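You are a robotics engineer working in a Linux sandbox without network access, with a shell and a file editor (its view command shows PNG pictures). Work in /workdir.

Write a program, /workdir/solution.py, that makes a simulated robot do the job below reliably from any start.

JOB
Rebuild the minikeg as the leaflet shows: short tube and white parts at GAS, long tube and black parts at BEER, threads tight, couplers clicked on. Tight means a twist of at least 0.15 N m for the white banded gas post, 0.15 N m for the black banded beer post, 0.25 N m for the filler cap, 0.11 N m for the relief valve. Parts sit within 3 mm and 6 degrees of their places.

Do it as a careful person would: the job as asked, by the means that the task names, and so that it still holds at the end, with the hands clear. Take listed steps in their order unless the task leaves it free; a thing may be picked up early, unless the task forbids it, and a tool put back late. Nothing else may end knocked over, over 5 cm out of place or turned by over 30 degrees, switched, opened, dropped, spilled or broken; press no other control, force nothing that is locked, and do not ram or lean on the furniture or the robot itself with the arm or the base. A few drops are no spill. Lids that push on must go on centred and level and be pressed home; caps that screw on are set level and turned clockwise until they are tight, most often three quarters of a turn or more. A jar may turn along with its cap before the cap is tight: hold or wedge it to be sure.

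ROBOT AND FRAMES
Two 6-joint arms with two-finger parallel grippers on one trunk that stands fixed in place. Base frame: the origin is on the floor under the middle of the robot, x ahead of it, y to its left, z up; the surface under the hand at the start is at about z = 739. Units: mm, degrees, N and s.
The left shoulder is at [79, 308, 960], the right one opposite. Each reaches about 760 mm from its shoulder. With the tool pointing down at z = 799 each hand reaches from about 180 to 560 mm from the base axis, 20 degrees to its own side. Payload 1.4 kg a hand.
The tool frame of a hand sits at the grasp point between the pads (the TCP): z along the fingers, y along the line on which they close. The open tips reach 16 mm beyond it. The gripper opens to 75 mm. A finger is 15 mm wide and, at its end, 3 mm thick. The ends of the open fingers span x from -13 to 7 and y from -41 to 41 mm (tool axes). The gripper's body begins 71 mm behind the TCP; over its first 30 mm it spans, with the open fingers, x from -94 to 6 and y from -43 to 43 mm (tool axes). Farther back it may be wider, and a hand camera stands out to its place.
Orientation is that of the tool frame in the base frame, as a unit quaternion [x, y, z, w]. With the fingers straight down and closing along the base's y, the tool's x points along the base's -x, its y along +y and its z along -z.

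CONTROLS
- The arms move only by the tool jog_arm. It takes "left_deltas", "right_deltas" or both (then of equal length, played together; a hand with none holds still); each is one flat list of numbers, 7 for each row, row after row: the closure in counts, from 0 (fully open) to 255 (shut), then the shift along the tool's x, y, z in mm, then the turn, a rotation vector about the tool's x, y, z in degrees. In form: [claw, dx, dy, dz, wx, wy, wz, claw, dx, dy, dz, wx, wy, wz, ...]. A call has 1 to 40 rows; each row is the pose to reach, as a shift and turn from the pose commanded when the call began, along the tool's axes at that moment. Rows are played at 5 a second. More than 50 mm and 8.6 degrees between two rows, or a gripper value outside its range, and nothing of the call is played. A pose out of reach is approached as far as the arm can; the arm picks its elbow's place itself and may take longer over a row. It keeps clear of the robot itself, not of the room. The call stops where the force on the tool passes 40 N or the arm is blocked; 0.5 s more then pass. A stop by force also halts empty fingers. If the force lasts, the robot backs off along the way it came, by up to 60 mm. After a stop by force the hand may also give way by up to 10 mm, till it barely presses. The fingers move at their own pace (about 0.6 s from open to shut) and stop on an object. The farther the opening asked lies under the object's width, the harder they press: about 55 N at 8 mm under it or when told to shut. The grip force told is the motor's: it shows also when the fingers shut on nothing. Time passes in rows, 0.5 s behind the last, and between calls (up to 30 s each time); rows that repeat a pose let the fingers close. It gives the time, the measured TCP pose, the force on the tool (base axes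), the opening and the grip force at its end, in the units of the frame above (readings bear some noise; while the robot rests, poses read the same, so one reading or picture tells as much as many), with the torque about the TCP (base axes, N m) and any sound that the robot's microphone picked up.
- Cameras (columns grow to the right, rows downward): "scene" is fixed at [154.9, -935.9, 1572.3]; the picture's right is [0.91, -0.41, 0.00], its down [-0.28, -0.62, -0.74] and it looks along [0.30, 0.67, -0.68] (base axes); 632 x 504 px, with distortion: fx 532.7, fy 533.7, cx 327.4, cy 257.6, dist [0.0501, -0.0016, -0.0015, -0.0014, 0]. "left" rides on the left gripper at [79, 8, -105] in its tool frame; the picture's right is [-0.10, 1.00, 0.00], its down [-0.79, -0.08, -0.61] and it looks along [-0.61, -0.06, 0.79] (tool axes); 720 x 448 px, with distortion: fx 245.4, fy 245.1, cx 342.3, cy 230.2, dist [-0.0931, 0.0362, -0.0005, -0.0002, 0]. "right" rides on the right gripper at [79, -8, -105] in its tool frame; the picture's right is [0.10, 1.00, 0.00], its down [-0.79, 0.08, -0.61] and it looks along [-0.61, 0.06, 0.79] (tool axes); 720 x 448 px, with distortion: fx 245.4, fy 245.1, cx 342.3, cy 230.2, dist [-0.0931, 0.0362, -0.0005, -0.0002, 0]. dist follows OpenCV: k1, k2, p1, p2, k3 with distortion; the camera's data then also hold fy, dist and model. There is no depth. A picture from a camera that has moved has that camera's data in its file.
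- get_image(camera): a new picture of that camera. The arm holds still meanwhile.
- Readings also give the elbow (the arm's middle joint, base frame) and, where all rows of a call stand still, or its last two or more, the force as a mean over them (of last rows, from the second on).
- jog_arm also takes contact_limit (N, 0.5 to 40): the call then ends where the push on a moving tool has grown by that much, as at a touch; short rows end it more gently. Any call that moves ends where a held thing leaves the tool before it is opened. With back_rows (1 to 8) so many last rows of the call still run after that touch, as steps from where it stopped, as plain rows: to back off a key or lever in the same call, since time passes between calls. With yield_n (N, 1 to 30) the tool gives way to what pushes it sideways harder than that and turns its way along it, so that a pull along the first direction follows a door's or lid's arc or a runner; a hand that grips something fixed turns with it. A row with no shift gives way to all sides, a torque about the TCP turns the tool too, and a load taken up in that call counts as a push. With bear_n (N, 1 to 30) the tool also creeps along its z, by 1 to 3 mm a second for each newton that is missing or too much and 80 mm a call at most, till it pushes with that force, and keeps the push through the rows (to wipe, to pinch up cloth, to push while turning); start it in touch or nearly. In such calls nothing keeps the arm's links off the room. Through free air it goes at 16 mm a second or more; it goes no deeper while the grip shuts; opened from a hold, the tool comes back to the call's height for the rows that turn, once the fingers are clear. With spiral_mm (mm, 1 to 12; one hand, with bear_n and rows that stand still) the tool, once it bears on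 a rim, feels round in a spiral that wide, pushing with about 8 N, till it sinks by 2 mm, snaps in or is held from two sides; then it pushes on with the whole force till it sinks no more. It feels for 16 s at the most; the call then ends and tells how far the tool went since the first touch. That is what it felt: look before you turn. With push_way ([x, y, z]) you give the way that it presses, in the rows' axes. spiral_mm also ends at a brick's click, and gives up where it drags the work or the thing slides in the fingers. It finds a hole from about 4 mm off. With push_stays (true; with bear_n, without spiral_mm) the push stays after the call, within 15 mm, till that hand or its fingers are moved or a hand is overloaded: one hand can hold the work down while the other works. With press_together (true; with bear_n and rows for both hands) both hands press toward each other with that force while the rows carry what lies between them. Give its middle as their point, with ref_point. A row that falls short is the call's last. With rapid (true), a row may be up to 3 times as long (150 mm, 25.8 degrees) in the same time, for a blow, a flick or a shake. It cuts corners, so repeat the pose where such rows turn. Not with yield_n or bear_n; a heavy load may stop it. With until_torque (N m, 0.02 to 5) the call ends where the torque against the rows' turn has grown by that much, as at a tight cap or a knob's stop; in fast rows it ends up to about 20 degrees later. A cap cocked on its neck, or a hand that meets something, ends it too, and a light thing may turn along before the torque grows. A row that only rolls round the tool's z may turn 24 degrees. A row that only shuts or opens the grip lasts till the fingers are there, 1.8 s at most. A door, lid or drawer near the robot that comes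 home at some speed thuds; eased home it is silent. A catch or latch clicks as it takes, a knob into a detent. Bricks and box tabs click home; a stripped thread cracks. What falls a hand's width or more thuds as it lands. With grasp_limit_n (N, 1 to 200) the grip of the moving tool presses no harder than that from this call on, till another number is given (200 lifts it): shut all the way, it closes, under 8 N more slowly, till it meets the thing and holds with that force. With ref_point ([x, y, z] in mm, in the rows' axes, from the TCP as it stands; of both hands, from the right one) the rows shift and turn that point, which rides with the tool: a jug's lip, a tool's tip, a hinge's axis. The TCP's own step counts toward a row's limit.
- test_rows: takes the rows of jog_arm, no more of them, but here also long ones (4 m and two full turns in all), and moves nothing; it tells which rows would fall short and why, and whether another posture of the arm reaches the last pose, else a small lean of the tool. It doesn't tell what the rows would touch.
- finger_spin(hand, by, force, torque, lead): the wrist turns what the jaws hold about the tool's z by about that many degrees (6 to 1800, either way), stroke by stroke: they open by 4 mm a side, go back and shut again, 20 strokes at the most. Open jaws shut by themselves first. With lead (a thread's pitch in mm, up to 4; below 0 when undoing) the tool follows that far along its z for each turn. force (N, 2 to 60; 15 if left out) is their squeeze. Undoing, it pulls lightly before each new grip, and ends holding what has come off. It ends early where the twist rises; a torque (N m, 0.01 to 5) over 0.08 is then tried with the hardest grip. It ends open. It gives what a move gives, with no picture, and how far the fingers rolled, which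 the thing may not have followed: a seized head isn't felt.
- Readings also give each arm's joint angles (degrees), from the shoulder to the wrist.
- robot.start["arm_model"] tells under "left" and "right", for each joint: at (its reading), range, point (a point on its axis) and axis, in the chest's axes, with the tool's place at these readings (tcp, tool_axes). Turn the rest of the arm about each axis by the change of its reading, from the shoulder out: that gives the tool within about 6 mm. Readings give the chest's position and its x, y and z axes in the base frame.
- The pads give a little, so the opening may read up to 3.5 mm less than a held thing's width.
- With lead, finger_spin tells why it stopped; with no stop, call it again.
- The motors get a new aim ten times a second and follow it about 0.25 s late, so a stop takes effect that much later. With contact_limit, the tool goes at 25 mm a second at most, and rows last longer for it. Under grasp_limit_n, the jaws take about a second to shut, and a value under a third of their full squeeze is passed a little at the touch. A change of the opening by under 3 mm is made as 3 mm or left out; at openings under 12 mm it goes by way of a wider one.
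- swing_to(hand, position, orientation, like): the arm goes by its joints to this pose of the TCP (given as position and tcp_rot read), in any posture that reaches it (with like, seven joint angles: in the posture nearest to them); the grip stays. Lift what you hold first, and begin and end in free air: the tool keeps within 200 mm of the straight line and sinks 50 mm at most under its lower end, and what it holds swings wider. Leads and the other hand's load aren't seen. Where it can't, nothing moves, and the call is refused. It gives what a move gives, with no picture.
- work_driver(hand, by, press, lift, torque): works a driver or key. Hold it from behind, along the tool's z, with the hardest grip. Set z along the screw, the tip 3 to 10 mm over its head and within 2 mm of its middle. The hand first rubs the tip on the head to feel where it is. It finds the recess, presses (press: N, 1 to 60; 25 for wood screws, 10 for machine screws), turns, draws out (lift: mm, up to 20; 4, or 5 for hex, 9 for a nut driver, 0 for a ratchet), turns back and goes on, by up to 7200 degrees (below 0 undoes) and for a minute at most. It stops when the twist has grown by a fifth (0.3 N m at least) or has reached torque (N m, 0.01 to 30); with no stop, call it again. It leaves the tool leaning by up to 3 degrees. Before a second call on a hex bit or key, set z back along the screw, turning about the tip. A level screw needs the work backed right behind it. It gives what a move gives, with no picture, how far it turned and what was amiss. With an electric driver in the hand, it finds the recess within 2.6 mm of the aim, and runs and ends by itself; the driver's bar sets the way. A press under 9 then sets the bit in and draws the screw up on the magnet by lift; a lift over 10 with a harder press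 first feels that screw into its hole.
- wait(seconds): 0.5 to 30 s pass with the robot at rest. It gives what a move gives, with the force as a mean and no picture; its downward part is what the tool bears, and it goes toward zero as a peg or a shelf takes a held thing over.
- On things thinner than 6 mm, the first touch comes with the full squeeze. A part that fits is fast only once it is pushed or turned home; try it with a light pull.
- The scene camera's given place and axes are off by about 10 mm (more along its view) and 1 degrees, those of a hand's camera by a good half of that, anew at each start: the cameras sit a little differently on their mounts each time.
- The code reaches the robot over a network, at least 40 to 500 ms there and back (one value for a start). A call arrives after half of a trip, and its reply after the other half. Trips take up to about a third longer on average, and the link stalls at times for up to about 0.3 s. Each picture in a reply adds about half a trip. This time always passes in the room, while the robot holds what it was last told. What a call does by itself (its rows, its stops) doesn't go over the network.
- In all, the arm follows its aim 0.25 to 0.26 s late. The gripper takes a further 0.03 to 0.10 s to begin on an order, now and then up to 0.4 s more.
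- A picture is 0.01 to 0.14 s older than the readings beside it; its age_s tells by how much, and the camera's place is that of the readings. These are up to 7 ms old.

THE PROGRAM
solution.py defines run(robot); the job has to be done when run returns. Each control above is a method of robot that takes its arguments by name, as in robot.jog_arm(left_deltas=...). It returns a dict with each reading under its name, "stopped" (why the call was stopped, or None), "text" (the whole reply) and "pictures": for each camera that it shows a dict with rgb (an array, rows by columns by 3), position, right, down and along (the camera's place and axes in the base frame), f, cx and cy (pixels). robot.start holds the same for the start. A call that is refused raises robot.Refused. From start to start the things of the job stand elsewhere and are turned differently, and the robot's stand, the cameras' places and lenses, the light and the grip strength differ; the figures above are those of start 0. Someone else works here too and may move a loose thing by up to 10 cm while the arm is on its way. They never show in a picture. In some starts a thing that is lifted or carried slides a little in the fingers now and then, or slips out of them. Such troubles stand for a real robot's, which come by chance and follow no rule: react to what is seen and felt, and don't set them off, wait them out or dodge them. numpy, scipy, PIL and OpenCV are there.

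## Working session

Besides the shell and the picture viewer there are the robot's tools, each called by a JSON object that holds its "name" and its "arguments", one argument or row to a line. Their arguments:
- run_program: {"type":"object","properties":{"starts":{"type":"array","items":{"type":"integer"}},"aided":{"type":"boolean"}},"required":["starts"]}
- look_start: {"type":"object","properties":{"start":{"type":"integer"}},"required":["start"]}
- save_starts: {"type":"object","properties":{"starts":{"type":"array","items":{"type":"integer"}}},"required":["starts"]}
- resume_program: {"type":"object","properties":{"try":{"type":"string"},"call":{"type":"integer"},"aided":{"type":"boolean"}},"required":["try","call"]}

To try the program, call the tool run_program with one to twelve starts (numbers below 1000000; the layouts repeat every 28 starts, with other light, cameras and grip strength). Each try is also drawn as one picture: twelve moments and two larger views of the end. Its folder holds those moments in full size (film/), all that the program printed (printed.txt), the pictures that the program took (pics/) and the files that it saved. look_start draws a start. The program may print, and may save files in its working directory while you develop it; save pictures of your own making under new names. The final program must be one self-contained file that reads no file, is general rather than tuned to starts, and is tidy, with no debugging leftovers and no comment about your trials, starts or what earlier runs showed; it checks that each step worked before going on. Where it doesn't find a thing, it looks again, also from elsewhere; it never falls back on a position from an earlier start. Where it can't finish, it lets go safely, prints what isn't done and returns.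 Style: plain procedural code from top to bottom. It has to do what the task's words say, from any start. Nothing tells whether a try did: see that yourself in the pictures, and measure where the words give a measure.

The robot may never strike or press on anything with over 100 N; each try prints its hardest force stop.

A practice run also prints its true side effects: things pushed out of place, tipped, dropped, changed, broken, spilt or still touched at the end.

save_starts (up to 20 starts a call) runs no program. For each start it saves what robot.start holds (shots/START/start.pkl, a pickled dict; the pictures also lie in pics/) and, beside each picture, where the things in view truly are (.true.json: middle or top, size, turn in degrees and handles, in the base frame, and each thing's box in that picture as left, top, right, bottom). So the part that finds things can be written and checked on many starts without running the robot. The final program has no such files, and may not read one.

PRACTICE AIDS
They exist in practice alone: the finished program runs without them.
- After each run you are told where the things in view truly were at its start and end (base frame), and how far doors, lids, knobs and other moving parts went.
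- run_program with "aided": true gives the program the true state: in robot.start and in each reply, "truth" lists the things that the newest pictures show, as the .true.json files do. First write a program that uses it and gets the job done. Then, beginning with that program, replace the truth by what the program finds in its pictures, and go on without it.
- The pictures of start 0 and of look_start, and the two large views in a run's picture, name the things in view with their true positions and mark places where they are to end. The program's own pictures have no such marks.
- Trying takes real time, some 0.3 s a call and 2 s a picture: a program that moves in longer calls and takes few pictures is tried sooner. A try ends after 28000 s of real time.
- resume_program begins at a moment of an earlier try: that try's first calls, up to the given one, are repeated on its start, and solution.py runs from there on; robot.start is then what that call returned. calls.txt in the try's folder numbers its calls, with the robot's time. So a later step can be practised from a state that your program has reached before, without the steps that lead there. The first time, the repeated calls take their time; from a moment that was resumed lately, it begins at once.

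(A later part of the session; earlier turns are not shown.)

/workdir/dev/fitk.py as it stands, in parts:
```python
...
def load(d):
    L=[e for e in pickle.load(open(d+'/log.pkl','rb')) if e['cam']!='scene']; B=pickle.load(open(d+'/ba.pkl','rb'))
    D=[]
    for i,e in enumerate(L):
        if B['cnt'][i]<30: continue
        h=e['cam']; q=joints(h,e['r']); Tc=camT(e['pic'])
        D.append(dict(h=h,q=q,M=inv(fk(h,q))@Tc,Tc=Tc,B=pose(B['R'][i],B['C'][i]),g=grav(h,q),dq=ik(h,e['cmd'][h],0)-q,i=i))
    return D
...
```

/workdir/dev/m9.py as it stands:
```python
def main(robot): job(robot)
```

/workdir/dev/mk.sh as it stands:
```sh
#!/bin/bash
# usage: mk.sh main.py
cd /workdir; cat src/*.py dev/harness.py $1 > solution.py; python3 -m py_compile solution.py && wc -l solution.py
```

```bash
cd /workdir && dev/mk.sh dev/m9.py && cat src/20_hand.py src/35_parts.py
```

```text
2366 solution.py

# ---------------------------------------------------------------- the hands and where they truly are

CAMERA_MOUNT = {"left": from_step([78.93, 7.53, -103.81, -28.44, -31.41, 91.75]),
                "right": from_step([78.15, -6.80, -104.14, -30.55, -27.73, 81.10])}
# Sections through a finger in tool axes: z, front x, back x, thickness.
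FINGER = np.array([[16.3, 4.3, -10.8, 3.4], [6.3, 4.7, -19.8, 4.9], [-3.7, 5.1, -26.5, 6.2], [-13.7, 5.6, -32.9, 7.9],
                   [-23.7, 6.0, -39.3, 11.8], [-33.7, 6.4, -45.9, 15.4], [-43.7, 6.8, -53.2, 19.2], [-53.7, 7.2, -70.0, 22.6]])
# An arm's errors, six numbers each: joint offsets, joint sag per N m, the step of its foot, the step of its camera.
ERROR_MEAN = np.array([[0, 0, 0, 2.2, 0, 0], [0, 0.04, 0.1, 0.3, 0.3, 0], [0] * 6, [0] * 6])
ERROR_SPREAD = np.array([[1, 1, 1, 2, 2, 2.5], [0.001, 0.02, 0.08, 0.3, 0.3, 0.001], [3, 3, 3, 0.5, 1, 0.01],
                         [3.5, 3.5, 7.5, 0.45, 0.45, 0.45]])
errors = {hand: ERROR_MEAN.copy() for hand in HANDS}


def tool_at(hand, q, error=None):
    """Where the tool truly is when the motors read q."""
    offset, sag, foot, _ = errors[hand] if error is None else error
    return shift(ARM_BASE[hand]) @ from_step(foot) @ shift(-ARM_BASE[hand]) @ forward(hand, q + offset + sag * gravity_torque(hand, q))


def joints_for(hand, T, margin=6.0):
    """What the motors read when the tool truly is at T, or None if that is out of reach."""
    offset, sag, foot, _ = errors[hand]
    q = solve(hand, shift(ARM_BASE[hand]) @ inverse(from_step(foot)) @ shift(-ARM_BASE[hand]) @ T)
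    if q is None or not within_limits(q, margin - 8):
        return None
    q = q - offset - sag * gravity_torque(hand, q - offset)
    return q if within_limits(q, margin) else None


def mount(hand, error=None):
    return CAMERA_MOUNT[hand] @ from_step((errors[hand] if error is None else error)[3])


def finger_piece(first, last, side):
    return np.vstack([corners((front, back), (0, side * thick), [z]) for z, front, back, thick in FINGER[first:last + 1]])


# Convex pieces of a hand: the side of the finger that they ride on (0: none), and their corners.
HAND_PIECES = [(side, piece) for side in (-1, 1) for piece in
               (finger_piece(0, 3, side), finger_piece(3, 7, side), corners((-94, 8), (0, side * 27), (-71, -53)))]
HAND_PIECES += [(0, corners((-94, 8), (-43, 43), (-101, -60))), (0, corners((-74, -14), (-30, 30), (-200, -101))),
                (0, corners((-14, 76), (-11, 11), (-128, -114))), (0, apply(pose(ry(-38), (87.5, 0, -118)), corners((-11, 11), (-19, 19), (-12, 12))))]
HAND_PLANES = [(side, np.unique(ConvexHull(piece).equations.round(5), axis=0)) for side, piece in HAND_PIECES]


def hand_hulls(tool, gap, margin):
    return [(tool @ shift(Y * side * gap / 2), planes, margin) for side, planes in HAND_PLANES]


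def finger_outline(hand, gap):
    """The fingers' edges as the hand's own camera sees them."""
    rows = [line([7.5, MIRROR[hand] * -10 - 8, -60.2], [7.5, MIRROR[hand] * -10 + 8, -60.2], -1, 1.5)] if gap > 70 else []
    for side in (-1, 1):
        z, front, back, thick = FINGER.T
        outer = np.c_[front, side * (gap / 2 + thick), z]
        inner = np.c_[back, side * (gap / 2 + 1.3) + 0 * z, z]
        rows += [line(a, b, -side) for a, b in zip(outer, outer[1:])]
        rows += [line(a, b, side) for a, b in zip(inner, inner[1:-1]) if gap > 30]
        rows.append(line([front[0], side * (gap / 2 + 1.2) - 0.5, z[0]], [front[0], side * (gap / 2 + 1.2) + 0.5, z[0]], -1, 0.3))
    return np.vstack(rows)


def make_view(name, picture, joints, gaps):
    """A picture together with the arms' state when it was taken."""
    U, _, V = np.linalg.svd(np.c_[picture["right"], picture["down"], picture["along"]])
    view = dict(name=name, rgb=np.array(picture["rgb"], np.uint8), camera=pose(U @ V, picture["position"]), cylinders=[],
                lens={key: np.asarray(picture[key], float) for key in ("f", "fy", "cx", "cy", "dist")}, q=joints, gap=gaps)
    view["brightness"] = float(np.median(view["rgb"][::8, ::8]))
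    return place_view(view)


def place_view(view, margin=1.0):
    """Puts the view's camera and the hands that block it where the calibration says they were."""
    view["hulls"] = []
    for hand in HANDS:
        tool = tool_at(hand, view["q"][hand])
        if hand == view["name"]:
            view["camera"] = tool @ mount(hand)
            view["hulls"] += hand_hulls(tool, view["gap"][hand], margin / 2)[:-2]
        else:
            view["hulls"] += hand_hulls(tool, view["gap"][hand], margin)
    return view


def read_joints(hand, readings):
    """The motors' angles, sharpened by the tool pose that is read with them."""
    a, sign = readings[hand + "_joint angles"], MIRROR[hand]
    q = np.array([sign * a[0], a[1], a[3], a[4], sign * (a[5] - 90), sign * a[6]])
    T, points, axes = chain(hand, q)
    J = np.r_[np.radians(np.cross(axes, T[:3, 3] - points)).T, axes.T, np.eye(6)]
    turn = Rotation.from_quat(readings[hand + "_tcp_rot"]) * Rotation.from_matrix(T[:3, :3].T)
    miss = np.r_[readings[hand + "_position"] - T[:3, 3], turn.as_rotvec(degrees=True), np.zeros(6)]
    return q + np.linalg.lstsq(J, miss, rcond=None)[0]


# ---------------------------------------------------------------- the parts' shapes

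BENCH, STEEL, WHITE, BLACK, RED, BLUE, BRASS = range(7)


def tube_profile(length):
    return [(0, 3, STEEL), (0, 3.8, STEEL), (length - 2, 3.8, STEEL), (length - 2, 7, STEEL), (length, 7, STEEL), (length, 3.2, BLACK)]


def post_profile(colour):
    return [(0, 10, STEEL), (0, 12.9, STEEL), (19, 12.9, STEEL), (19, 11, colour), (25, 11, STEEL), (25, 9, STEEL),
            (39.5, 9, STEEL), (41, 7.5, STEEL), (41, 3.5, BLACK)]


def coupler_profile(colour):
    return [(0, 10, colour), (0, 14.7, colour), (12, 14.7, colour), (12, 13, colour), (32, 13, colour), (39, 8.5, colour),
            (39, 5, STEEL), (43.5, 5, STEEL), (43.5, 3.7, STEEL), (59, 3.7, STEEL), (59, 0, STEEL)]


# Each part is turned round its z axis and mounted with z up. Rows: z, radius, and the material from there to the next row.
PROFILES = {kind: np.array(rows, float) for kind, rows in {
    "short tube": tube_profile(52), "long tube": tube_profile(130),
    "poppet": [(0, 0, STEEL), (0.4, 2, STEEL), (6, 2, STEEL), (6, 5.5, STEEL), (8.2, 5.5, STEEL), (8.2, 4.8, STEEL), (20, 4.8, RED),
               (20.5, 5.5, RED), (22.3, 5.5, RED), (22.8, 3, STEEL), (25.5, 3, STEEL), (27, 2, STEEL)],
    "gas post": post_profile(WHITE), "beer post": post_profile(BLACK),
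    "ring": [(0, 22, RED), (0, 27.1, RED), (8, 27.1, RED), (8, 22, RED), (0, 22, BENCH)],
    "cap": [(0, 22, STEEL), (0, 26.8, STEEL), (22, 26.8, STEEL), (26, 26, STEEL), (28, 24, STEEL), (28, 5, BLACK)],
    "valve": [(0, 0, BRASS), (0.5, 3.9, BRASS), (8, 3.9, BRASS), (8, 10.4, BRASS), (23, 10.4, BRASS), (23, 8.1, BLUE), (29.5, 8.1, BLUE), (32, 5.5, BLUE)],
    "gas coupler": coupler_profile(WHITE), "beer coupler": coupler_profile(BLACK)}.items()}
# The tilt at which each part lies on its side.
LYING_TILT = {"short tube": 86.5, "long tube": 88.5, "poppet": 90, "gas post": 90, "beer post": 90, "valve": 90, "gas coupler": 94, "beer coupler": 94}
# Heights of a part's lower end over the lid: where it meets the top of what is fitted, where it meets the mouth that it enters,
# where it is safe to let go, how far it is led down, where it comes to rest, and where it sits when it is fast.
HEIGHTS = {kind: dict(zip(("top", "mouth", "safe", "led", "rest", "seat"), row)) for kind, row in {
    "short tube": (15, 15, 11, -35, -35, -35), "long tube": (15, 15, 11, -113, -113, -113), "poppet": (17, 17, 13.5, 7.5, 9.5, 9.5),
    "gas post": (38, 15, 17, 8, 4.5, 0), "beer post": (38, 15, 17, 8, 4.5, 0), "ring": (23, 23, 22, 18, 0, 0), "cap": (23, 23, 20, 12, 14, 8.5),
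    "valve": (36.5, 36.5, 34, 29.5, 31, 28), "gas coupler": (41, 41, 38, 25, 27, 26), "beer coupler": (41, 41, 38, 25, 27, 26)}.items()}


def kind_of(name):
    return "poppet" if "poppet" in name else name


def length_of(kind):
    return PROFILES[kind][:, 0].max()


def radius_of(kind):
    return PROFILES[kind][:, 1].max()


def middle_of(kind, T):
    return apply(T, Z * length_of(kind) / 2)


def bounds(kind, T):
    return T @ shift(Z * length_of(kind) / 2), (radius_of(kind), length_of(kind) / 2)


def skin(kind, spacing):
    """Rows of point, outward normal, area and material all over the part's surface."""
    rows, profile = [], PROFILES[kind]
    if kind != "ring":
        profile = np.vstack([(0, 0, BLACK), profile, profile[-1] * [1, 0, 1]])
    for (z0, r0, material), (z1, r1, _) in zip(profile, profile[1:]):
        length = np.hypot(z1 - z0, r1 - r0)
        count = int(np.ceil(length / spacing))
        for share in (np.arange(count) + 0.5) / max(count, 1):
            r, out = r0 + share * (r1 - r0), circle(1, spacing=spacing / max(r0, r1))[:, :3]
            area = np.full(len(out), length / count * 2 * np.pi * r / len(out))
            rows.append(np.c_[out * r + Z * (z0 + share * (z1 - z0)), unit(out * (z1 - z0) + Z * (r0 - r1)), area, 0 * area + material])
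    return np.vstack(rows)


SKINS = {kind: skin(kind, 1.5 + radius_of(kind) / 6) for kind in PROFILES}


def balls_of(kind, T):
    points = apply(T, skin(kind, 7)[:, :3])
    return np.c_[points, np.ones(len(points))]


def self_hidden(kind, points, eye):
    """Which of these points on the part its own body hides from the eye."""
    z, r, _ = PROFILES[kind].T
    way = eye - points + 1e-9
    share = np.c_[(z - points[:, 2:]) / way[:, 2:], -(points[:, :2] * way[:, :2]).sum(1) / (way[:, :2] ** 2).sum(1)]
    passing = norm(points[:, None, :2] + share[..., None] * way[:, None, :2])
    solid = np.c_[np.tile(r, (len(points), 1)), np.interp(points[:, 2] + share[:, -1] * way[:, 2], z[:z.argmax() + 1], r[:z.argmax() + 1], 0, 0)]
    return ((share > 1e-6) & (passing < solid - 0.3) & (passing > (r[0] + 0.3 if kind == "ring" else -1))).any(1)


def part_outline(kind):
    """Gives the function that tells the part's outline as seen from an eye in its own frame."""
    z, r, _ = PROFILES[kind].T
    normals = unit(np.c_[np.diff(z), -np.diff(r)])
    spacing = 1.0 + radius_of(kind) / 20
    rims = [circle(radius, Z * height, 0, spacing) for height, radius in zip(z, r)]

    def outline(eye):
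        def facing(points, k):
            way = eye - points
            return normals[k, 0] * (unit(points[:, :2]) * way[:, :2]).sum(1) + normals[k, 1] * way[:, 2] > 0

        rows = []
        for k, rim in enumerate(rims):
            sides = [facing(rim[:, :3], j) for j in (k - 1, k) if 0 <= j < len(normals)]
            if r[k] > 0:
                rows.append(rim[np.any(sides, axis=0)])
        for k, (out, up) in enumerate(normals):
            cosine = (r[k] - up * (eye[2] - z[k]) / max(out, 1e-6)) / (norm(eye[:2]) + 1e-6)
            for side in (-1, 1) if out > 0.1 and abs(cosine) < 1 else ():
                way = rz(heading(eye) + side * np.degrees(np.arccos(cosine)))[:, 0]
                rows.append(line(way * r[k] + Z * z[k], way * r[k + 1] + Z * z[k + 1], 0, spacing))
        rows = np.vstack(rows)
        return rows[~self_hidden(kind, rows[:, :3], eye)]
    return outline
```

{"name": "run_program", "arguments": {
  "starts": [15,16,17,18,19,20,21,22],
  "aided": true
}}

```text
start 15: the program ran to its end; ended at 1781 s after 878 calls; force stops 0; side effects: none; picture: runs/038_start15/film.png
truly, at the start (base frame, mm): minikeg middle [468.0, -76.0, 821.0], turned -103.0 degrees; short gas tube middle [608.0, 52.0, 771.0], turned -9.0 degrees; poppet valve middle [362.0, 173.0, 758.0], turned -97.0 degrees; long beer tube middle [658.0, 172.0, 816.0], turned -108.0 degrees; poppet valve middle [437.0, 71.0, 758.0], turned 124.0 degrees; sealing ring middle [526.0, -412.0, 749.0], turned -71.0 degrees; white banded gas post middle [321.0, 243.0, 758.0], turned -86.0 degrees; gas coupler middle [421.0, -245.0, 759.0], turned -149.0 degrees; black banded beer post middle [556.0, 153.0, 758.0], turned -4.0 degrees; beer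 coupler middle [429.0, -316.0, 759.0], turned 17.0 degrees; filler cap middle [456.0, -504.0, 759.0], turned 1.0 degrees; relief valve middle [489.0, 139.0, 755.0], turned 130.0 degrees; parts block middle [468.0, 205.0, 754.0], turned -109.0 degrees
truly, at the end (base frame, mm): minikeg middle [468.0, -76.0, 821.0], turned -103.0 degrees; sealing ring middle [503.0, -84.0, 879.0], turned -31.0 degrees; white banded gas post middle [452.0, -23.0, 896.0], turned 156.0 degrees; gas coupler middle [452.0, -23.0, 930.0], turned 152.0 degrees; black banded beer post middle [430.0, -116.0, 896.0], turned 152.0 degrees; beer coupler middle [430.0, -116.0, 930.0], turned -78.0 degrees; filler cap middle [503.0, -84.0, 897.0], turned 56.0 degrees; relief valve middle [503.0, -84.0, 918.0], turned 143.0 degrees; parts block middle [466.0, 205.0, 754.0], turned -110.0 degrees
Setback: the ring can't be brought to its place in this grip
Setback: the ring can't be brought to its place in this grip
The keg is rebuilt.
cpu 279 real 2655 calls 878 MB 418

start 16: the program ran to its end; ended at 1516 s after 749 calls; force stops 0; side effects: none; picture: runs/038_start16/film.png
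truly, at the start (base frame, mm): minikeg middle [422.0, -173.0, 812.0], turned -7.0 degrees; short gas tube middle [595.0, 60.0, 762.0], turned 136.0 degrees; poppet valve middle [661.0, 30.0, 749.0], turned 109.0 degrees; long beer tube middle [601.0, 209.0, 807.0], turned -73.0 degrees; poppet valve middle [564.0, -2.0, 749.0], turned 139.0 degrees; sealing ring middle [562.0, -347.0, 740.0], turned 138.0 degrees; white banded gas post middle [389.0, 148.0, 748.0], turned -179.0 degrees; gas coupler middle [368.0, -341.0, 749.0], turned 129.0 degrees; black banded beer post middle [406.0, 48.0, 748.0], turned 155.0 degrees; beer coupler middle [478.0, -436.0, 749.0], turned -121.0 degrees; filler cap middle [401.0, -531.0, 750.0], turned 65.0 degrees; relief valve middle [373.0, 210.0, 746.0], turned -77.0 degrees; parts block middle [489.0, 112.0, 745.0], turned -94.0 degrees
truly, at the end (base frame, mm): minikeg middle [422.0, -171.0, 812.0], turned -9.0 degrees; sealing ring middle [427.0, -135.0, 870.0], turned 157.0 degrees; gas coupler middle [370.0, -191.0, 920.0], turned 132.0 degrees; black banded beer post middle [465.0, -205.0, 887.0], turned -110.0 degrees; beer coupler middle [465.0, -205.0, 920.0], turned -110.0 degrees; filler cap middle [427.0, -135.0, 888.0], turned 115.0 degrees; relief valve middle [427.0, -135.0, 909.0], turned 178.0 degrees
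The keg is rebuilt.
cpu 181 real 2255 calls 749 MB 402

start 17: the program ran to its end; ended at 1422 s after 829 calls; force stops 0; side effects: none; picture: runs/038_start17/film.png
truly, at the start (base frame, mm): minikeg middle [465.0, 16.0, 813.0], turned -74.0 degrees; short gas tube middle [609.0, 22.0, 763.0], turned -99.0 degrees; poppet valve middle [313.0, 258.0, 750.0], turned 17.0 degrees; long beer tube middle [572.0, 246.0, 808.0], turned -77.0 degrees; poppet valve middle [304.0, 68.0, 750.0], turned 74.0 degrees; sealing ring middle [292.0, -134.0, 741.0], turned -29.0 degrees; white banded gas post middle [557.0, 370.0, 750.0], turned -84.0 degrees; gas coupler middle [542.0, -248.0, 751.0], turned -25.0 degrees; black banded beer post middle [350.0, 151.0, 750.0], turned -69.0 degrees; beer coupler middle [635.0, -308.0, 751.0], turned 104.0 degrees; filler cap middle [480.0, -468.0, 751.0], turned 51.0 degrees; relief valve middle [507.0, -118.0, 747.0], turned 162.0 degrees; parts block middle [427.0, 207.0, 746.0], turned -86.0 degrees; tube rack middle [579.0, 215.0, 755.0], turned -77.0 degrees
truly, at the end (base frame, mm): minikeg middle [466.0, 16.0, 813.0], turned -74.0 degrees; sealing ring middle [500.0, 25.0, 871.0], turned -4.0 degrees; white banded gas post middle [426.0, 54.0, 888.0], turned 82.0 degrees; gas coupler middle [426.0, 54.0, 922.0], turned 173.0 degrees; black banded beer post middle [453.0, -38.0, 888.0], turned -82.0 degrees; beer coupler middle [453.0, -38.0, 922.0], turned 167.0 degrees; filler cap middle [501.0, 26.0, 889.0], turned 100.0 degrees; relief valve middle [501.0, 26.0, 910.0], turned 11.0 degrees; parts block middle [427.0, 207.0, 746.0], turned -86.0 degrees
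The keg is rebuilt.
cpu 215 real 2334 calls 829 MB 387

start 18: the program ran to its end; ended at 1277 s after 708 calls; force stops 0; side effects: none; picture: runs/038_start18/film.png
truly, at the start (base frame, mm): minikeg middle [380.0, -159.0, 821.0], turned 56.0 degrees; short gas tube middle [495.0, -11.0, 771.0], turned 94.0 degrees; poppet valve middle [528.0, 205.0, 758.0], turned -162.0 degrees; long beer tube middle [682.0, 85.0, 816.0], turned -74.0 degrees; poppet valve middle [544.0, -183.0, 758.0], turned -29.0 degrees; sealing ring middle [578.0, -333.0, 749.0], turned 122.0 degrees; white banded gas post middle [623.0, -148.0, 757.0], turned 140.0 degrees; gas coupler middle [472.0, -317.0, 758.0], turned -179.0 degrees; black banded beer post middle [295.0, 70.0, 757.0], turned 49.0 degrees; beer coupler middle [472.0, -426.0, 758.0], turned -123.0 degrees; filler cap middle [382.0, -413.0, 759.0], turned 9.0 degrees; relief valve middle [342.0, 6.0, 755.0], turned 2.0 degrees; parts block middle [454.0, 93.0, 754.0], turned -92.0 degrees
truly, at the end (base frame, mm): minikeg middle [380.0, -157.0, 821.0], turned 54.0 degrees; sealing ring middle [350.0, -137.0, 879.0], turned -160.0 degrees; white banded gas post middle [374.0, -213.0, 896.0], turned -86.0 degrees; gas coupler middle [374.0, -213.0, 930.0], turned -106.0 degrees; black banded beer post middle [430.0, -135.0, 896.0], turned -73.0 degrees; beer coupler middle [430.0, -135.0, 930.0], turned 137.0 degrees; filler cap middle [350.0, -136.0, 897.0], turned -9.0 degrees
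The keg is rebuilt.
cpu 183 real 2023 calls 708 MB 394

start 19: the program ran to its end; ended at 7 s after 7 calls; force stops 0; side effects: none; picture: runs/038_start19/film.png
truly, at the start (base frame, mm): minikeg middle [245.0, -102.0, 807.0], turned 20.0 degrees; short gas tube middle [398.0, 132.0, 757.0], turned 129.0 degrees; long beer tube middle [517.0, 177.0, 802.0], turned -117.0 degrees; poppet valve middle [278.0, 256.0, 745.0], turned 174.0 degrees; sealing ring middle [396.0, -286.0, 735.0], turned 32.0 degrees; white banded gas post middle [401.0, -80.0, 744.0], turned 146.0 degrees; gas coupler middle [433.0, -374.0, 745.0], turned -142.0 degrees; black banded beer post middle [446.0, -18.0, 744.0], turned 0.0 degrees; beer coupler middle [336.0, -461.0, 745.0], turned 83.0 degrees; filler cap middle [256.0, -272.0, 745.0], turned 6.0 degrees; relief valve middle [447.0, -157.0, 742.0], turned 10.0 degrees; parts block middle [333.0, 117.0, 740.0], turned -90.0 degrees; tube rack middle [502.0, 148.0, 749.0], turned -117.0 degrees; leaflet middle [599.0, -514.0, 864.0], turned -86.0 degrees
truly, at the end (base frame, mm): minikeg middle [245.0, -102.0, 807.0], turned 20.0 degrees; short gas tube middle [398.0, 132.0, 757.0], turned 129.0 degrees; long beer tube middle [517.0, 177.0, 802.0], turned -117.0 degrees; poppet valve middle [278.0, 256.0, 745.0], turned 174.0 degrees; sealing ring middle [396.0, -286.0, 735.0], turned 32.0 degrees; white banded gas post middle [401.0, -80.0, 744.0], turned 146.0 degrees; gas coupler middle [433.0, -374.0, 745.0], turned -142.0 degrees; black banded beer post middle [446.0, -18.0, 744.0], turned 0.0 degrees; beer coupler middle [336.0, -461.0, 745.0], turned 83.0 degrees; filler cap middle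 [256.0, -272.0, 745.0], turned 6.0 degrees; relief valve middle [447.0, -157.0, 742.0], turned 10.0 degrees; parts block middle [333.0, 117.0, 740.0], turned -90.0 degrees; tube rack middle [502.0, 148.0, 749.0], turned -117.0 degrees; leaflet middle [599.0, -514.0, 864.0], turned -86.0 degrees
Giving up: stopped on the way: out of reach
Traceback (most recent call last):
  File "solution.py", line 2307, in run
    main(Proxy(robot))
    ~~~~^^^^^^^^^^^^^^
  File "solution.py", line 2366, in main
    def main(robot): job(robot)
                     ~~~^^^^^^^
  File "solution.py", line 2261, in run
    clear_hands()
    ~~~~~~~~~~~^^
  File "solution.py", line 2177, in clear_hands
    if clearance(hand, arms[hand]["q"], surroundings(hand), gap(hand)) < 20 and straight(hand, tool(hand), backed(tool(hand))):
                                                                                                           ~~~~~~^^^^^^^^^^^^
  File "solution.py", line 1586, in backed
    return T @ shift(-Z * distance) if T[2, 3] < bench_z() + 90 else shift(Z * distance) @ T
                                                 ~~~~~~~^^
  File "solution.py", line 696, in bench_z
    return keg["pose"][2, 3] - LID_HEIGHT
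           ~~~~~~~~~~~^^^^^^
TypeError: 'NoneType' object is not subscriptable

cpu 1 real 9 calls 7 MB 116

start 20: the program ran to its end; ended at 1880 s after 786 calls; force stops 0; side effects: none; picture: runs/038_start20/film.png
truly, at the start (base frame, mm): minikeg middle [329.0, -132.0, 823.0], turned -93.0 degrees; short gas tube middle [549.0, -3.0, 773.0], turned -18.0 degrees; poppet valve middle [541.0, 40.0, 761.0], turned -147.0 degrees; long beer tube middle [472.0, 200.0, 818.0], turned -113.0 degrees; poppet valve middle [361.0, 293.0, 761.0], turned -39.0 degrees; sealing ring middle [535.0, -88.0, 751.0], turned -38.0 degrees; white banded gas post middle [285.0, 168.0, 760.0], turned 145.0 degrees; gas coupler middle [499.0, -212.0, 761.0], turned -108.0 degrees; black banded beer post middle [291.0, 99.0, 760.0], turned -131.0 degrees; beer coupler middle [324.0, -307.0, 761.0], turned 97.0 degrees; filler cap middle [248.0, -306.0, 761.0], turned 100.0 degrees; relief valve middle [375.0, 29.0, 758.0], turned 44.0 degrees; parts block middle [364.0, 181.0, 756.0], turned -94.0 degrees; tube rack middle [460.0, 171.0, 765.0], turned -113.0 degrees; leaflet middle [673.0, -408.0, 880.0], turned -90.0 degrees
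truly, at the end (base frame, mm): minikeg middle [329.0, -132.0, 823.0], turned -93.0 degrees; sealing ring middle [366.0, -134.0, 881.0], turned 4.0 degrees; white banded gas post middle [304.0, -82.0, 898.0], turned -158.0 degrees; gas coupler middle [304.0, -82.0, 932.0], turned 164.0 degrees; black banded beer post middle [298.0, -178.0, 898.0], turned -147.0 degrees; filler cap middle [365.0, -134.0, 899.0], turned 98.0 degrees; relief valve middle [365.0, -134.0, 921.0], turned 45.0 degrees; parts block middle [364.0, 181.0, 756.0], turned -94.0 degrees; tube rack middle [460.0, 171.0, 765.0], turned -113.0 degrees
Setback: the valve isn't where it was
Setback: the beer coupler can't be brought to its place in this grip
The keg is rebuilt.
cpu 335 real 2921 calls 786 MB 413

start 21: the program ran to its end; ended at 1727 s after 832 calls; force stops 0; side effects: none; picture: runs/038_start21/film.png
truly, at the start (base frame, mm): minikeg middle [476.0, -34.0, 823.0], turned 8.0 degrees; short gas tube middle [611.0, 97.0, 773.0], turned -103.0 degrees; poppet valve middle [398.0, 231.0, 761.0], turned -81.0 degrees; long beer tube middle [510.0, 239.0, 818.0], turned -81.0 degrees; poppet valve middle [307.0, 218.0, 761.0], turned -114.0 degrees; sealing ring middle [248.0, -252.0, 751.0], turned -141.0 degrees; white banded gas post middle [315.0, -13.0, 760.0], turned 57.0 degrees; gas coupler middle [469.0, -280.0, 761.0], turned 10.0 degrees; black banded beer post middle [293.0, -141.0, 760.0], turned 17.0 degrees; beer coupler middle [528.0, -210.0, 761.0], turned -63.0 degrees; filler cap middle [312.0, -355.0, 761.0], turned -9.0 degrees; relief valve middle [265.0, 278.0, 758.0], turned -71.0 degrees; parts block middle [432.0, 192.0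, 756.0], turned -93.0 degrees; tube rack middle [515.0, 207.0, 765.0], turned -81.0 degrees
truly, at the end (base frame, mm): minikeg middle [476.0, -34.0, 823.0], turned 7.0 degrees; sealing ring middle [470.0, 1.0, 881.0], turned -104.0 degrees; white banded gas post middle [432.0, -68.0, 899.0], turned -163.0 degrees; gas coupler middle [432.0, -68.0, 932.0], turned 153.0 degrees; black banded beer post middle [527.0, -56.0, 899.0], turned -100.0 degrees; beer coupler middle [527.0, -56.0, 932.0], turned -93.0 degrees; filler cap middle [471.0, 2.0, 899.0], turned 96.0 degrees; relief valve middle [471.0, 2.0, 921.0], turned 123.0 degrees; parts block middle [432.0, 192.0, 756.0], turned -93.0 degrees; tube rack middle [515.0, 207.0, 765.0], turned -81.0 degrees
The keg is rebuilt.
cpu 237 real 2608 calls 832 MB 397

start 22: the program ran to its end; ended at 1458 s after 787 calls; force stops 0; side effects: none; picture: runs/038_start22/film.png
truly, at the start (base frame, mm): minikeg middle [400.0, 15.0, 806.0], turned -158.0 degrees; short gas tube middle [357.0, 199.0, 756.0], turned 51.0 degrees; long beer tube middle [520.0, 335.0, 801.0], turned -86.0 degrees; poppet valve middle [448.0, 341.0, 743.0], turned -56.0 degrees; sealing ring middle [623.0, -376.0, 734.0], turned -74.0 degrees; white banded gas post middle [659.0, 112.0, 743.0], turned -161.0 degrees; gas coupler middle [490.0, -137.0, 744.0], turned -152.0 degrees; black banded beer post middle [612.0, 65.0, 743.0], turned -80.0 degrees; beer coupler middle [449.0, -310.0, 744.0], turned -126.0 degrees; filler cap middle [391.0, -225.0, 744.0], turned -155.0 degrees; relief valve middle [568.0, 407.0, 740.0], turned -99.0 degrees; parts block middle [415.0, 259.0, 739.0], turned -84.0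 degrees; tube rack middle [522.0, 303.0, 748.0], turned -86.0 degrees
truly, at the end (base frame, mm): minikeg middle [399.0, 16.0, 806.0], turned -160.0 degrees; sealing ring middle [411.0, -17.0, 864.0], turned -31.0 degrees; white banded gas post middle [434.0, 59.0, 881.0], turned 77.0 degrees; gas coupler middle [434.0, 59.0, 915.0], turned -126.0 degrees; black banded beer post middle [344.0, 26.0, 881.0], turned 148.0 degrees; beer coupler middle [344.0, 26.0, 915.0], turned 164.0 degrees; filler cap middle [411.0, -18.0, 882.0], turned -126.0 degrees; relief valve middle [411.0, -18.0, 903.0], turned -14.0 degrees; parts block middle [415.0, 259.0, 739.0], turned -84.0 degrees; tube rack middle [522.0, 303.0, 748.0], turned -86.0 degrees
Setback: the gas coupler isn't where it was
The keg is rebuilt.
cpu 291 real 2297 calls 787 MB 393
```

```bash
cd /workdir && cat src/60_survey.py && cat runs/038_start19/notes.txt; cat runs/038_start19/calls.txt | cut -c1-300; python3 - <<'E'
import pickle
L=pickle.load(open('/workdir/runs/038_start19/log.pkl','rb'))
for c in L['calls']:
    print(c['n'],c['name'],c['kw'])
print(L['calls'][-1]['r']['text'])
print(L['calls'][-1]['aim'])
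E
```

```text
# ---------------------------------------------------------------- looking round

NOMINAL_BENCH = 739.0
first_views = {}


def viewpoints(hand, target, distances, count, tilts=(-25, 45), space=30, aside=25, more_things=()):
    """Free postures from which the hand's camera shows the target clear of its own fingers."""
    things, found = surroundings(hand) + list(more_things), []
    for _ in range(100 * count):
        R = aimed(heading(target - ARM_BASE[hand]) + RANDOM.uniform(-110, 110), RANDOM.uniform(*tilts), RANDOM.uniform(-25, 25))
        sight = R @ ry(-RANDOM.uniform(10, 22)) @ rx(RANDOM.uniform(-aside, aside))[:, 2]
        q = joints_for(hand, pose(R, target - RANDOM.uniform(*distances) * sight - R @ mount(hand)[:3, 3]), 10)
        if q is not None and clearance(hand, q, things, 75) > space:
            found.append(q)
            if len(found) == count:
                break
    return found


def imagined(hand, q):
    """The view that the hand would have in that posture."""
    view = dict(first_views[hand], q={hand: q, OTHER[hand]: arms[OTHER[hand]]["q"]}, gap={side: gap(side) for side in HANDS})
    return dict(place_view(view, 3.0), cylinders=keg_cylinders(keg["pose"]))


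def views_from(hand, postures):
    """Views from those of the postures that the arm gets to, the nearest first."""
    views, postures = [], list(postures)
    while postures:
        try:
            travel(hand, postures.pop(np.abs(np.array(postures) - arms[hand]["q"]).max(1).argmin()))
            views.append(look(hand))
        except Trouble as trouble:
            note("  no view", trouble)
            continue
    return views


def find_keg(views):
    """Finds the keg in these views, or else by looking from other places."""
    lid = NOMINAL_BENCH + LID_HEIGHT if keg["pose"] is None else keg["pose"][2, 3]
    for attempt in range(12):
        for view in views:
            fit = search_keg(view, lid)
            if keg_seen(fit):
                return pose(rz(heading(fit["pose"][:3, 0])), np.r_[fit["pose"][:2, 3], lid])
        hand = HANDS[attempt % 2]
        park(OTHER[hand])
        target = np.array([RANDOM.uniform(250, 500), RANDOM.uniform(-200, 100), lid])
        views = views_from(hand, viewpoints(hand, target, (280, 380), 1)) + [look("scene")]
    raise Trouble("the keg isn't to be seen")


def sight_keg(view):
    """Adds what a view shows of the keg to the calibration."""
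    fit = fit_keg(view, keg["pose"], [15, 15, 15, 4, 4, 4], (20, 8, 3, 2))
    if not keg_seen(fit):
        fit = fit_keg(view, search_keg(view, keg["pose"][2, 3])["pose"], [15, 15, 15, 4, 4, 4], (3, 2))
    if keg_seen(fit):
        note_keg(view, fit)
        calibrate()
    return keg_seen(fit)


def calibrate_hand(hand):
    """Looks at the keg in postures that differ as much as they can."""
    park(OTHER[hand])
    views, visited, good = [], [arms[hand]["q"]], 0
    for _ in range(14):
        choices = viewpoints(hand, keg["pose"][:3, 3], (190, 300), 40)
        visited.append(max(choices, key=lambda q: norm((q - visited) * [2, 1, 1, 1, 1.5, 0.5]).min() - 0.1 * np.abs(q - visited[-1]).max()))
        for view in views_from(hand, visited[-1:]):
            views.append(view)
            if len(views) < 5:
                note_fingers(view)
            good += sight_keg(view)
        if good == 7:
            return views
    raise Trouble("the %s camera doesn't make out the keg" % hand)


def relocate_keg():
    """Finds the keg anew if there are signs that it has moved."""
    if not keg["doubted"]:
        return
    obstacles["unseen"] = (shift((500, 0, bench_z() + 45)), (900, 1500, 100))
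    guess, steps = keg["pose"], []
    for hand in HANDS * 4:
        park(OTHER[hand])
        set_jaws(hand, 75)
        for view in views_from(hand, viewpoints(hand, guess[:3, 3], (250, 330), 2, (-25, 20))):
            fit = max(fit_keg(view, guess, [15, 15, 4, 1, 1, 8], (20, 8, 3, 2)), search_keg(view, guess[2, 3]), key=lambda fit: fit["match"])
            if keg_seen(fit):
                guess = fit["pose"]
                steps.append(to_step(inverse(keg["pose"]) @ guess))
        if len(steps) >= 4:
            note("RELOCATE", np.median(steps, axis=0))
            keg.update(pose=keg["pose"] @ from_step(np.median(steps, axis=0) * [1, 1, 0, 0, 0, 1]), doubted=False)
            break
    del obstacles["unseen"]


def sight_worth(view, points, uv):
    """How near, from how high up and how far inside its frame the view has each point, from 0 to 1."""
    way = view["camera"][:3, 3] - points
    distance, inside = norm(way), np.minimum(uv, view["rgb"].shape[1::-1] - uv).min(-1)
    return np.clip((520 - distance) / 200, 0, 1) * np.clip(way[..., 2] / distance * 4 - 1.6, 0, 1) * np.clip(inside / 40, 0, 1)


def coverage(view, points):
    return sight_worth(view, points, pixels(view, points)) * visible(view, points)


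def sweep(hand, views):
    """Takes as many more views as are needed to see this hand's half of the bench well."""
    points = corners(np.arange(160, 760, 40), -MIRROR[hand] * np.arange(-40, 560, 40) - 60, [bench_z() + 10])
    points = points[norm(points[:, :2] - keg["pose"][:2, 3]) > KEG_RADIUS + 15]
    lacking = 2.0 - sum(coverage(place_view(view), points) for view in views)
    choices = [q for point in points[RANDOM.permutation(len(points))[:120]] for q in viewpoints(hand, point, (280, 420), 1)]
    shown = np.array([coverage(imagined(hand, q), points) for q in choices])
    eyes = np.array([(tool_at(hand, q) @ mount(hand))[:3, 3] for q in choices])
    chosen = []
    while len(chosen) < 8:
        gain = (np.maximum(lacking, 0) ** 2 - np.maximum(lacking - shown, 0) ** 2).sum(1)
        if gain.max() < 6:
            break
        chosen.append(choices[gain.argmax()])
        lacking = lacking - shown[gain.argmax()]
        shown *= np.minimum(norm(eyes - eyes[gain.argmax()]) / 100, 1)[:, None]
    return views_from(hand, chosen)


def fit_platform(views):
    """Finds the front edges of the slab that the arms stand on."""
    T, half = PLATFORM
    rows = np.vstack([line((half[0], -420, z), (half[0], 420, z), 0, 12) for z in (-half[2], half[2])])
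    fit = fit_outline(views, lambda eye: rows, T, np.diag([7, 0, 2, 0, 0, 0.9]), (16, 6, 3))
    note("platform", fit["match"], fit["points"], to_step(inverse(T) @ fit["pose"]))
    obstacles["platform"] = (fit["pose"], half)


def look_round(robot):
    """Calibrates both arms against the keg and gives the views taken on the way."""
    robot_link["robot"] = robot
    take_readings(robot.start)
    obstacles["left wall"] = (shift(Y * (max(500, hand_points(tool("left"), 75)[:, 1].max()) + WALL[1])), WALL)
    for name in HANDS + ("scene",):
        first_views[name] = look(name)
    for hand in HANDS:
        note_fingers(first_views[hand])
    keg["pose"] = find_keg([first_views[name] for name in ("scene",) + HANDS])
    views = calibrate_hand("right") + calibrate_hand("left")
    views = [dict(place_view(view), cylinders=keg_cylinders(keg["pose"])) for view in views]
    obstacles["bench"] = (shift((500, 0, bench_z() - 100)), (900, 1500, 100))
    for hand in HANDS:
        learn_tints(hand, views)
    return views
   4    3.4   park both
   7    7.1 CHECKPOINT end
1 0.2 s get_image
2 0.8 s get_image
3 1.5 s get_image
4 3.4 s jog_arm
5 4.8 s jog_arm
6 5.9 s jog_arm
7 7.1 s jog_arm
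1 get_image {'camera': 'left'}
2 get_image {'camera': 'right'}
3 get_image {'camera': 'scene'}
4 jog_arm {'right_deltas': 8, 'rapid': True}
5 jog_arm {'left_deltas': 7, 'rapid': True}
6 jog_arm {'left_deltas': 1}
7 jog_arm {'left_deltas': 1}
clock: 7.1
left_position: [247.7, 313.7, 878.3]
left_tcp_rot: [0.131, 0.929, 0.056, 0.342]
left_force: [0.6, 0.1, -0.1]
left_mean force: [0.69, -0.03, 0.27]
left_torque: [0.02, 0.0, 0.02]
left_gripper_width: 75.0
left_grip_force: 0.0
left_joint angles: [0.5, -51.1, 0.0, 163.4, 27.2, 91.2, -16.0]
left_elbow: [-126.0, 301.9, 1126.1]
right_position: [242.2, -313.3, 874.9]
right_tcp_rot: [-0.135, 0.931, -0.056, 0.333]
right_force: [0.4, 0.3, 0.2]
right_mean force: [0.25, 0.62, -0.51]
right_torque: [0.07, 0.29, -0.01]
right_gripper_width: 75.0
right_grip_force: 0.0
right_joint angles: [0.7, -51.9, 0.0, 163.9, 28.5, 91.2, -16.3]
right_elbow: [-128.0, -302.0, 1123.0]
left joints allow a turn about the tool's z of: [70.0, 0.0]
chest position: [-0.2, 0.0, 960.0]
chest axes: [[1.0, 0.0, 0.0], [0.0, 1.0, 0.0], [0.0, 0.0, 1.0]]
{'left': array([ -0.53717948, -51.14891303, 163.39819165,  27.26446381,
        -1.16400327,  15.96524554]), 'right': array([  0.75456198, -51.9172187 , 163.84457782,  28.56656443,
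         1.18633328, -16.23974116])}
```

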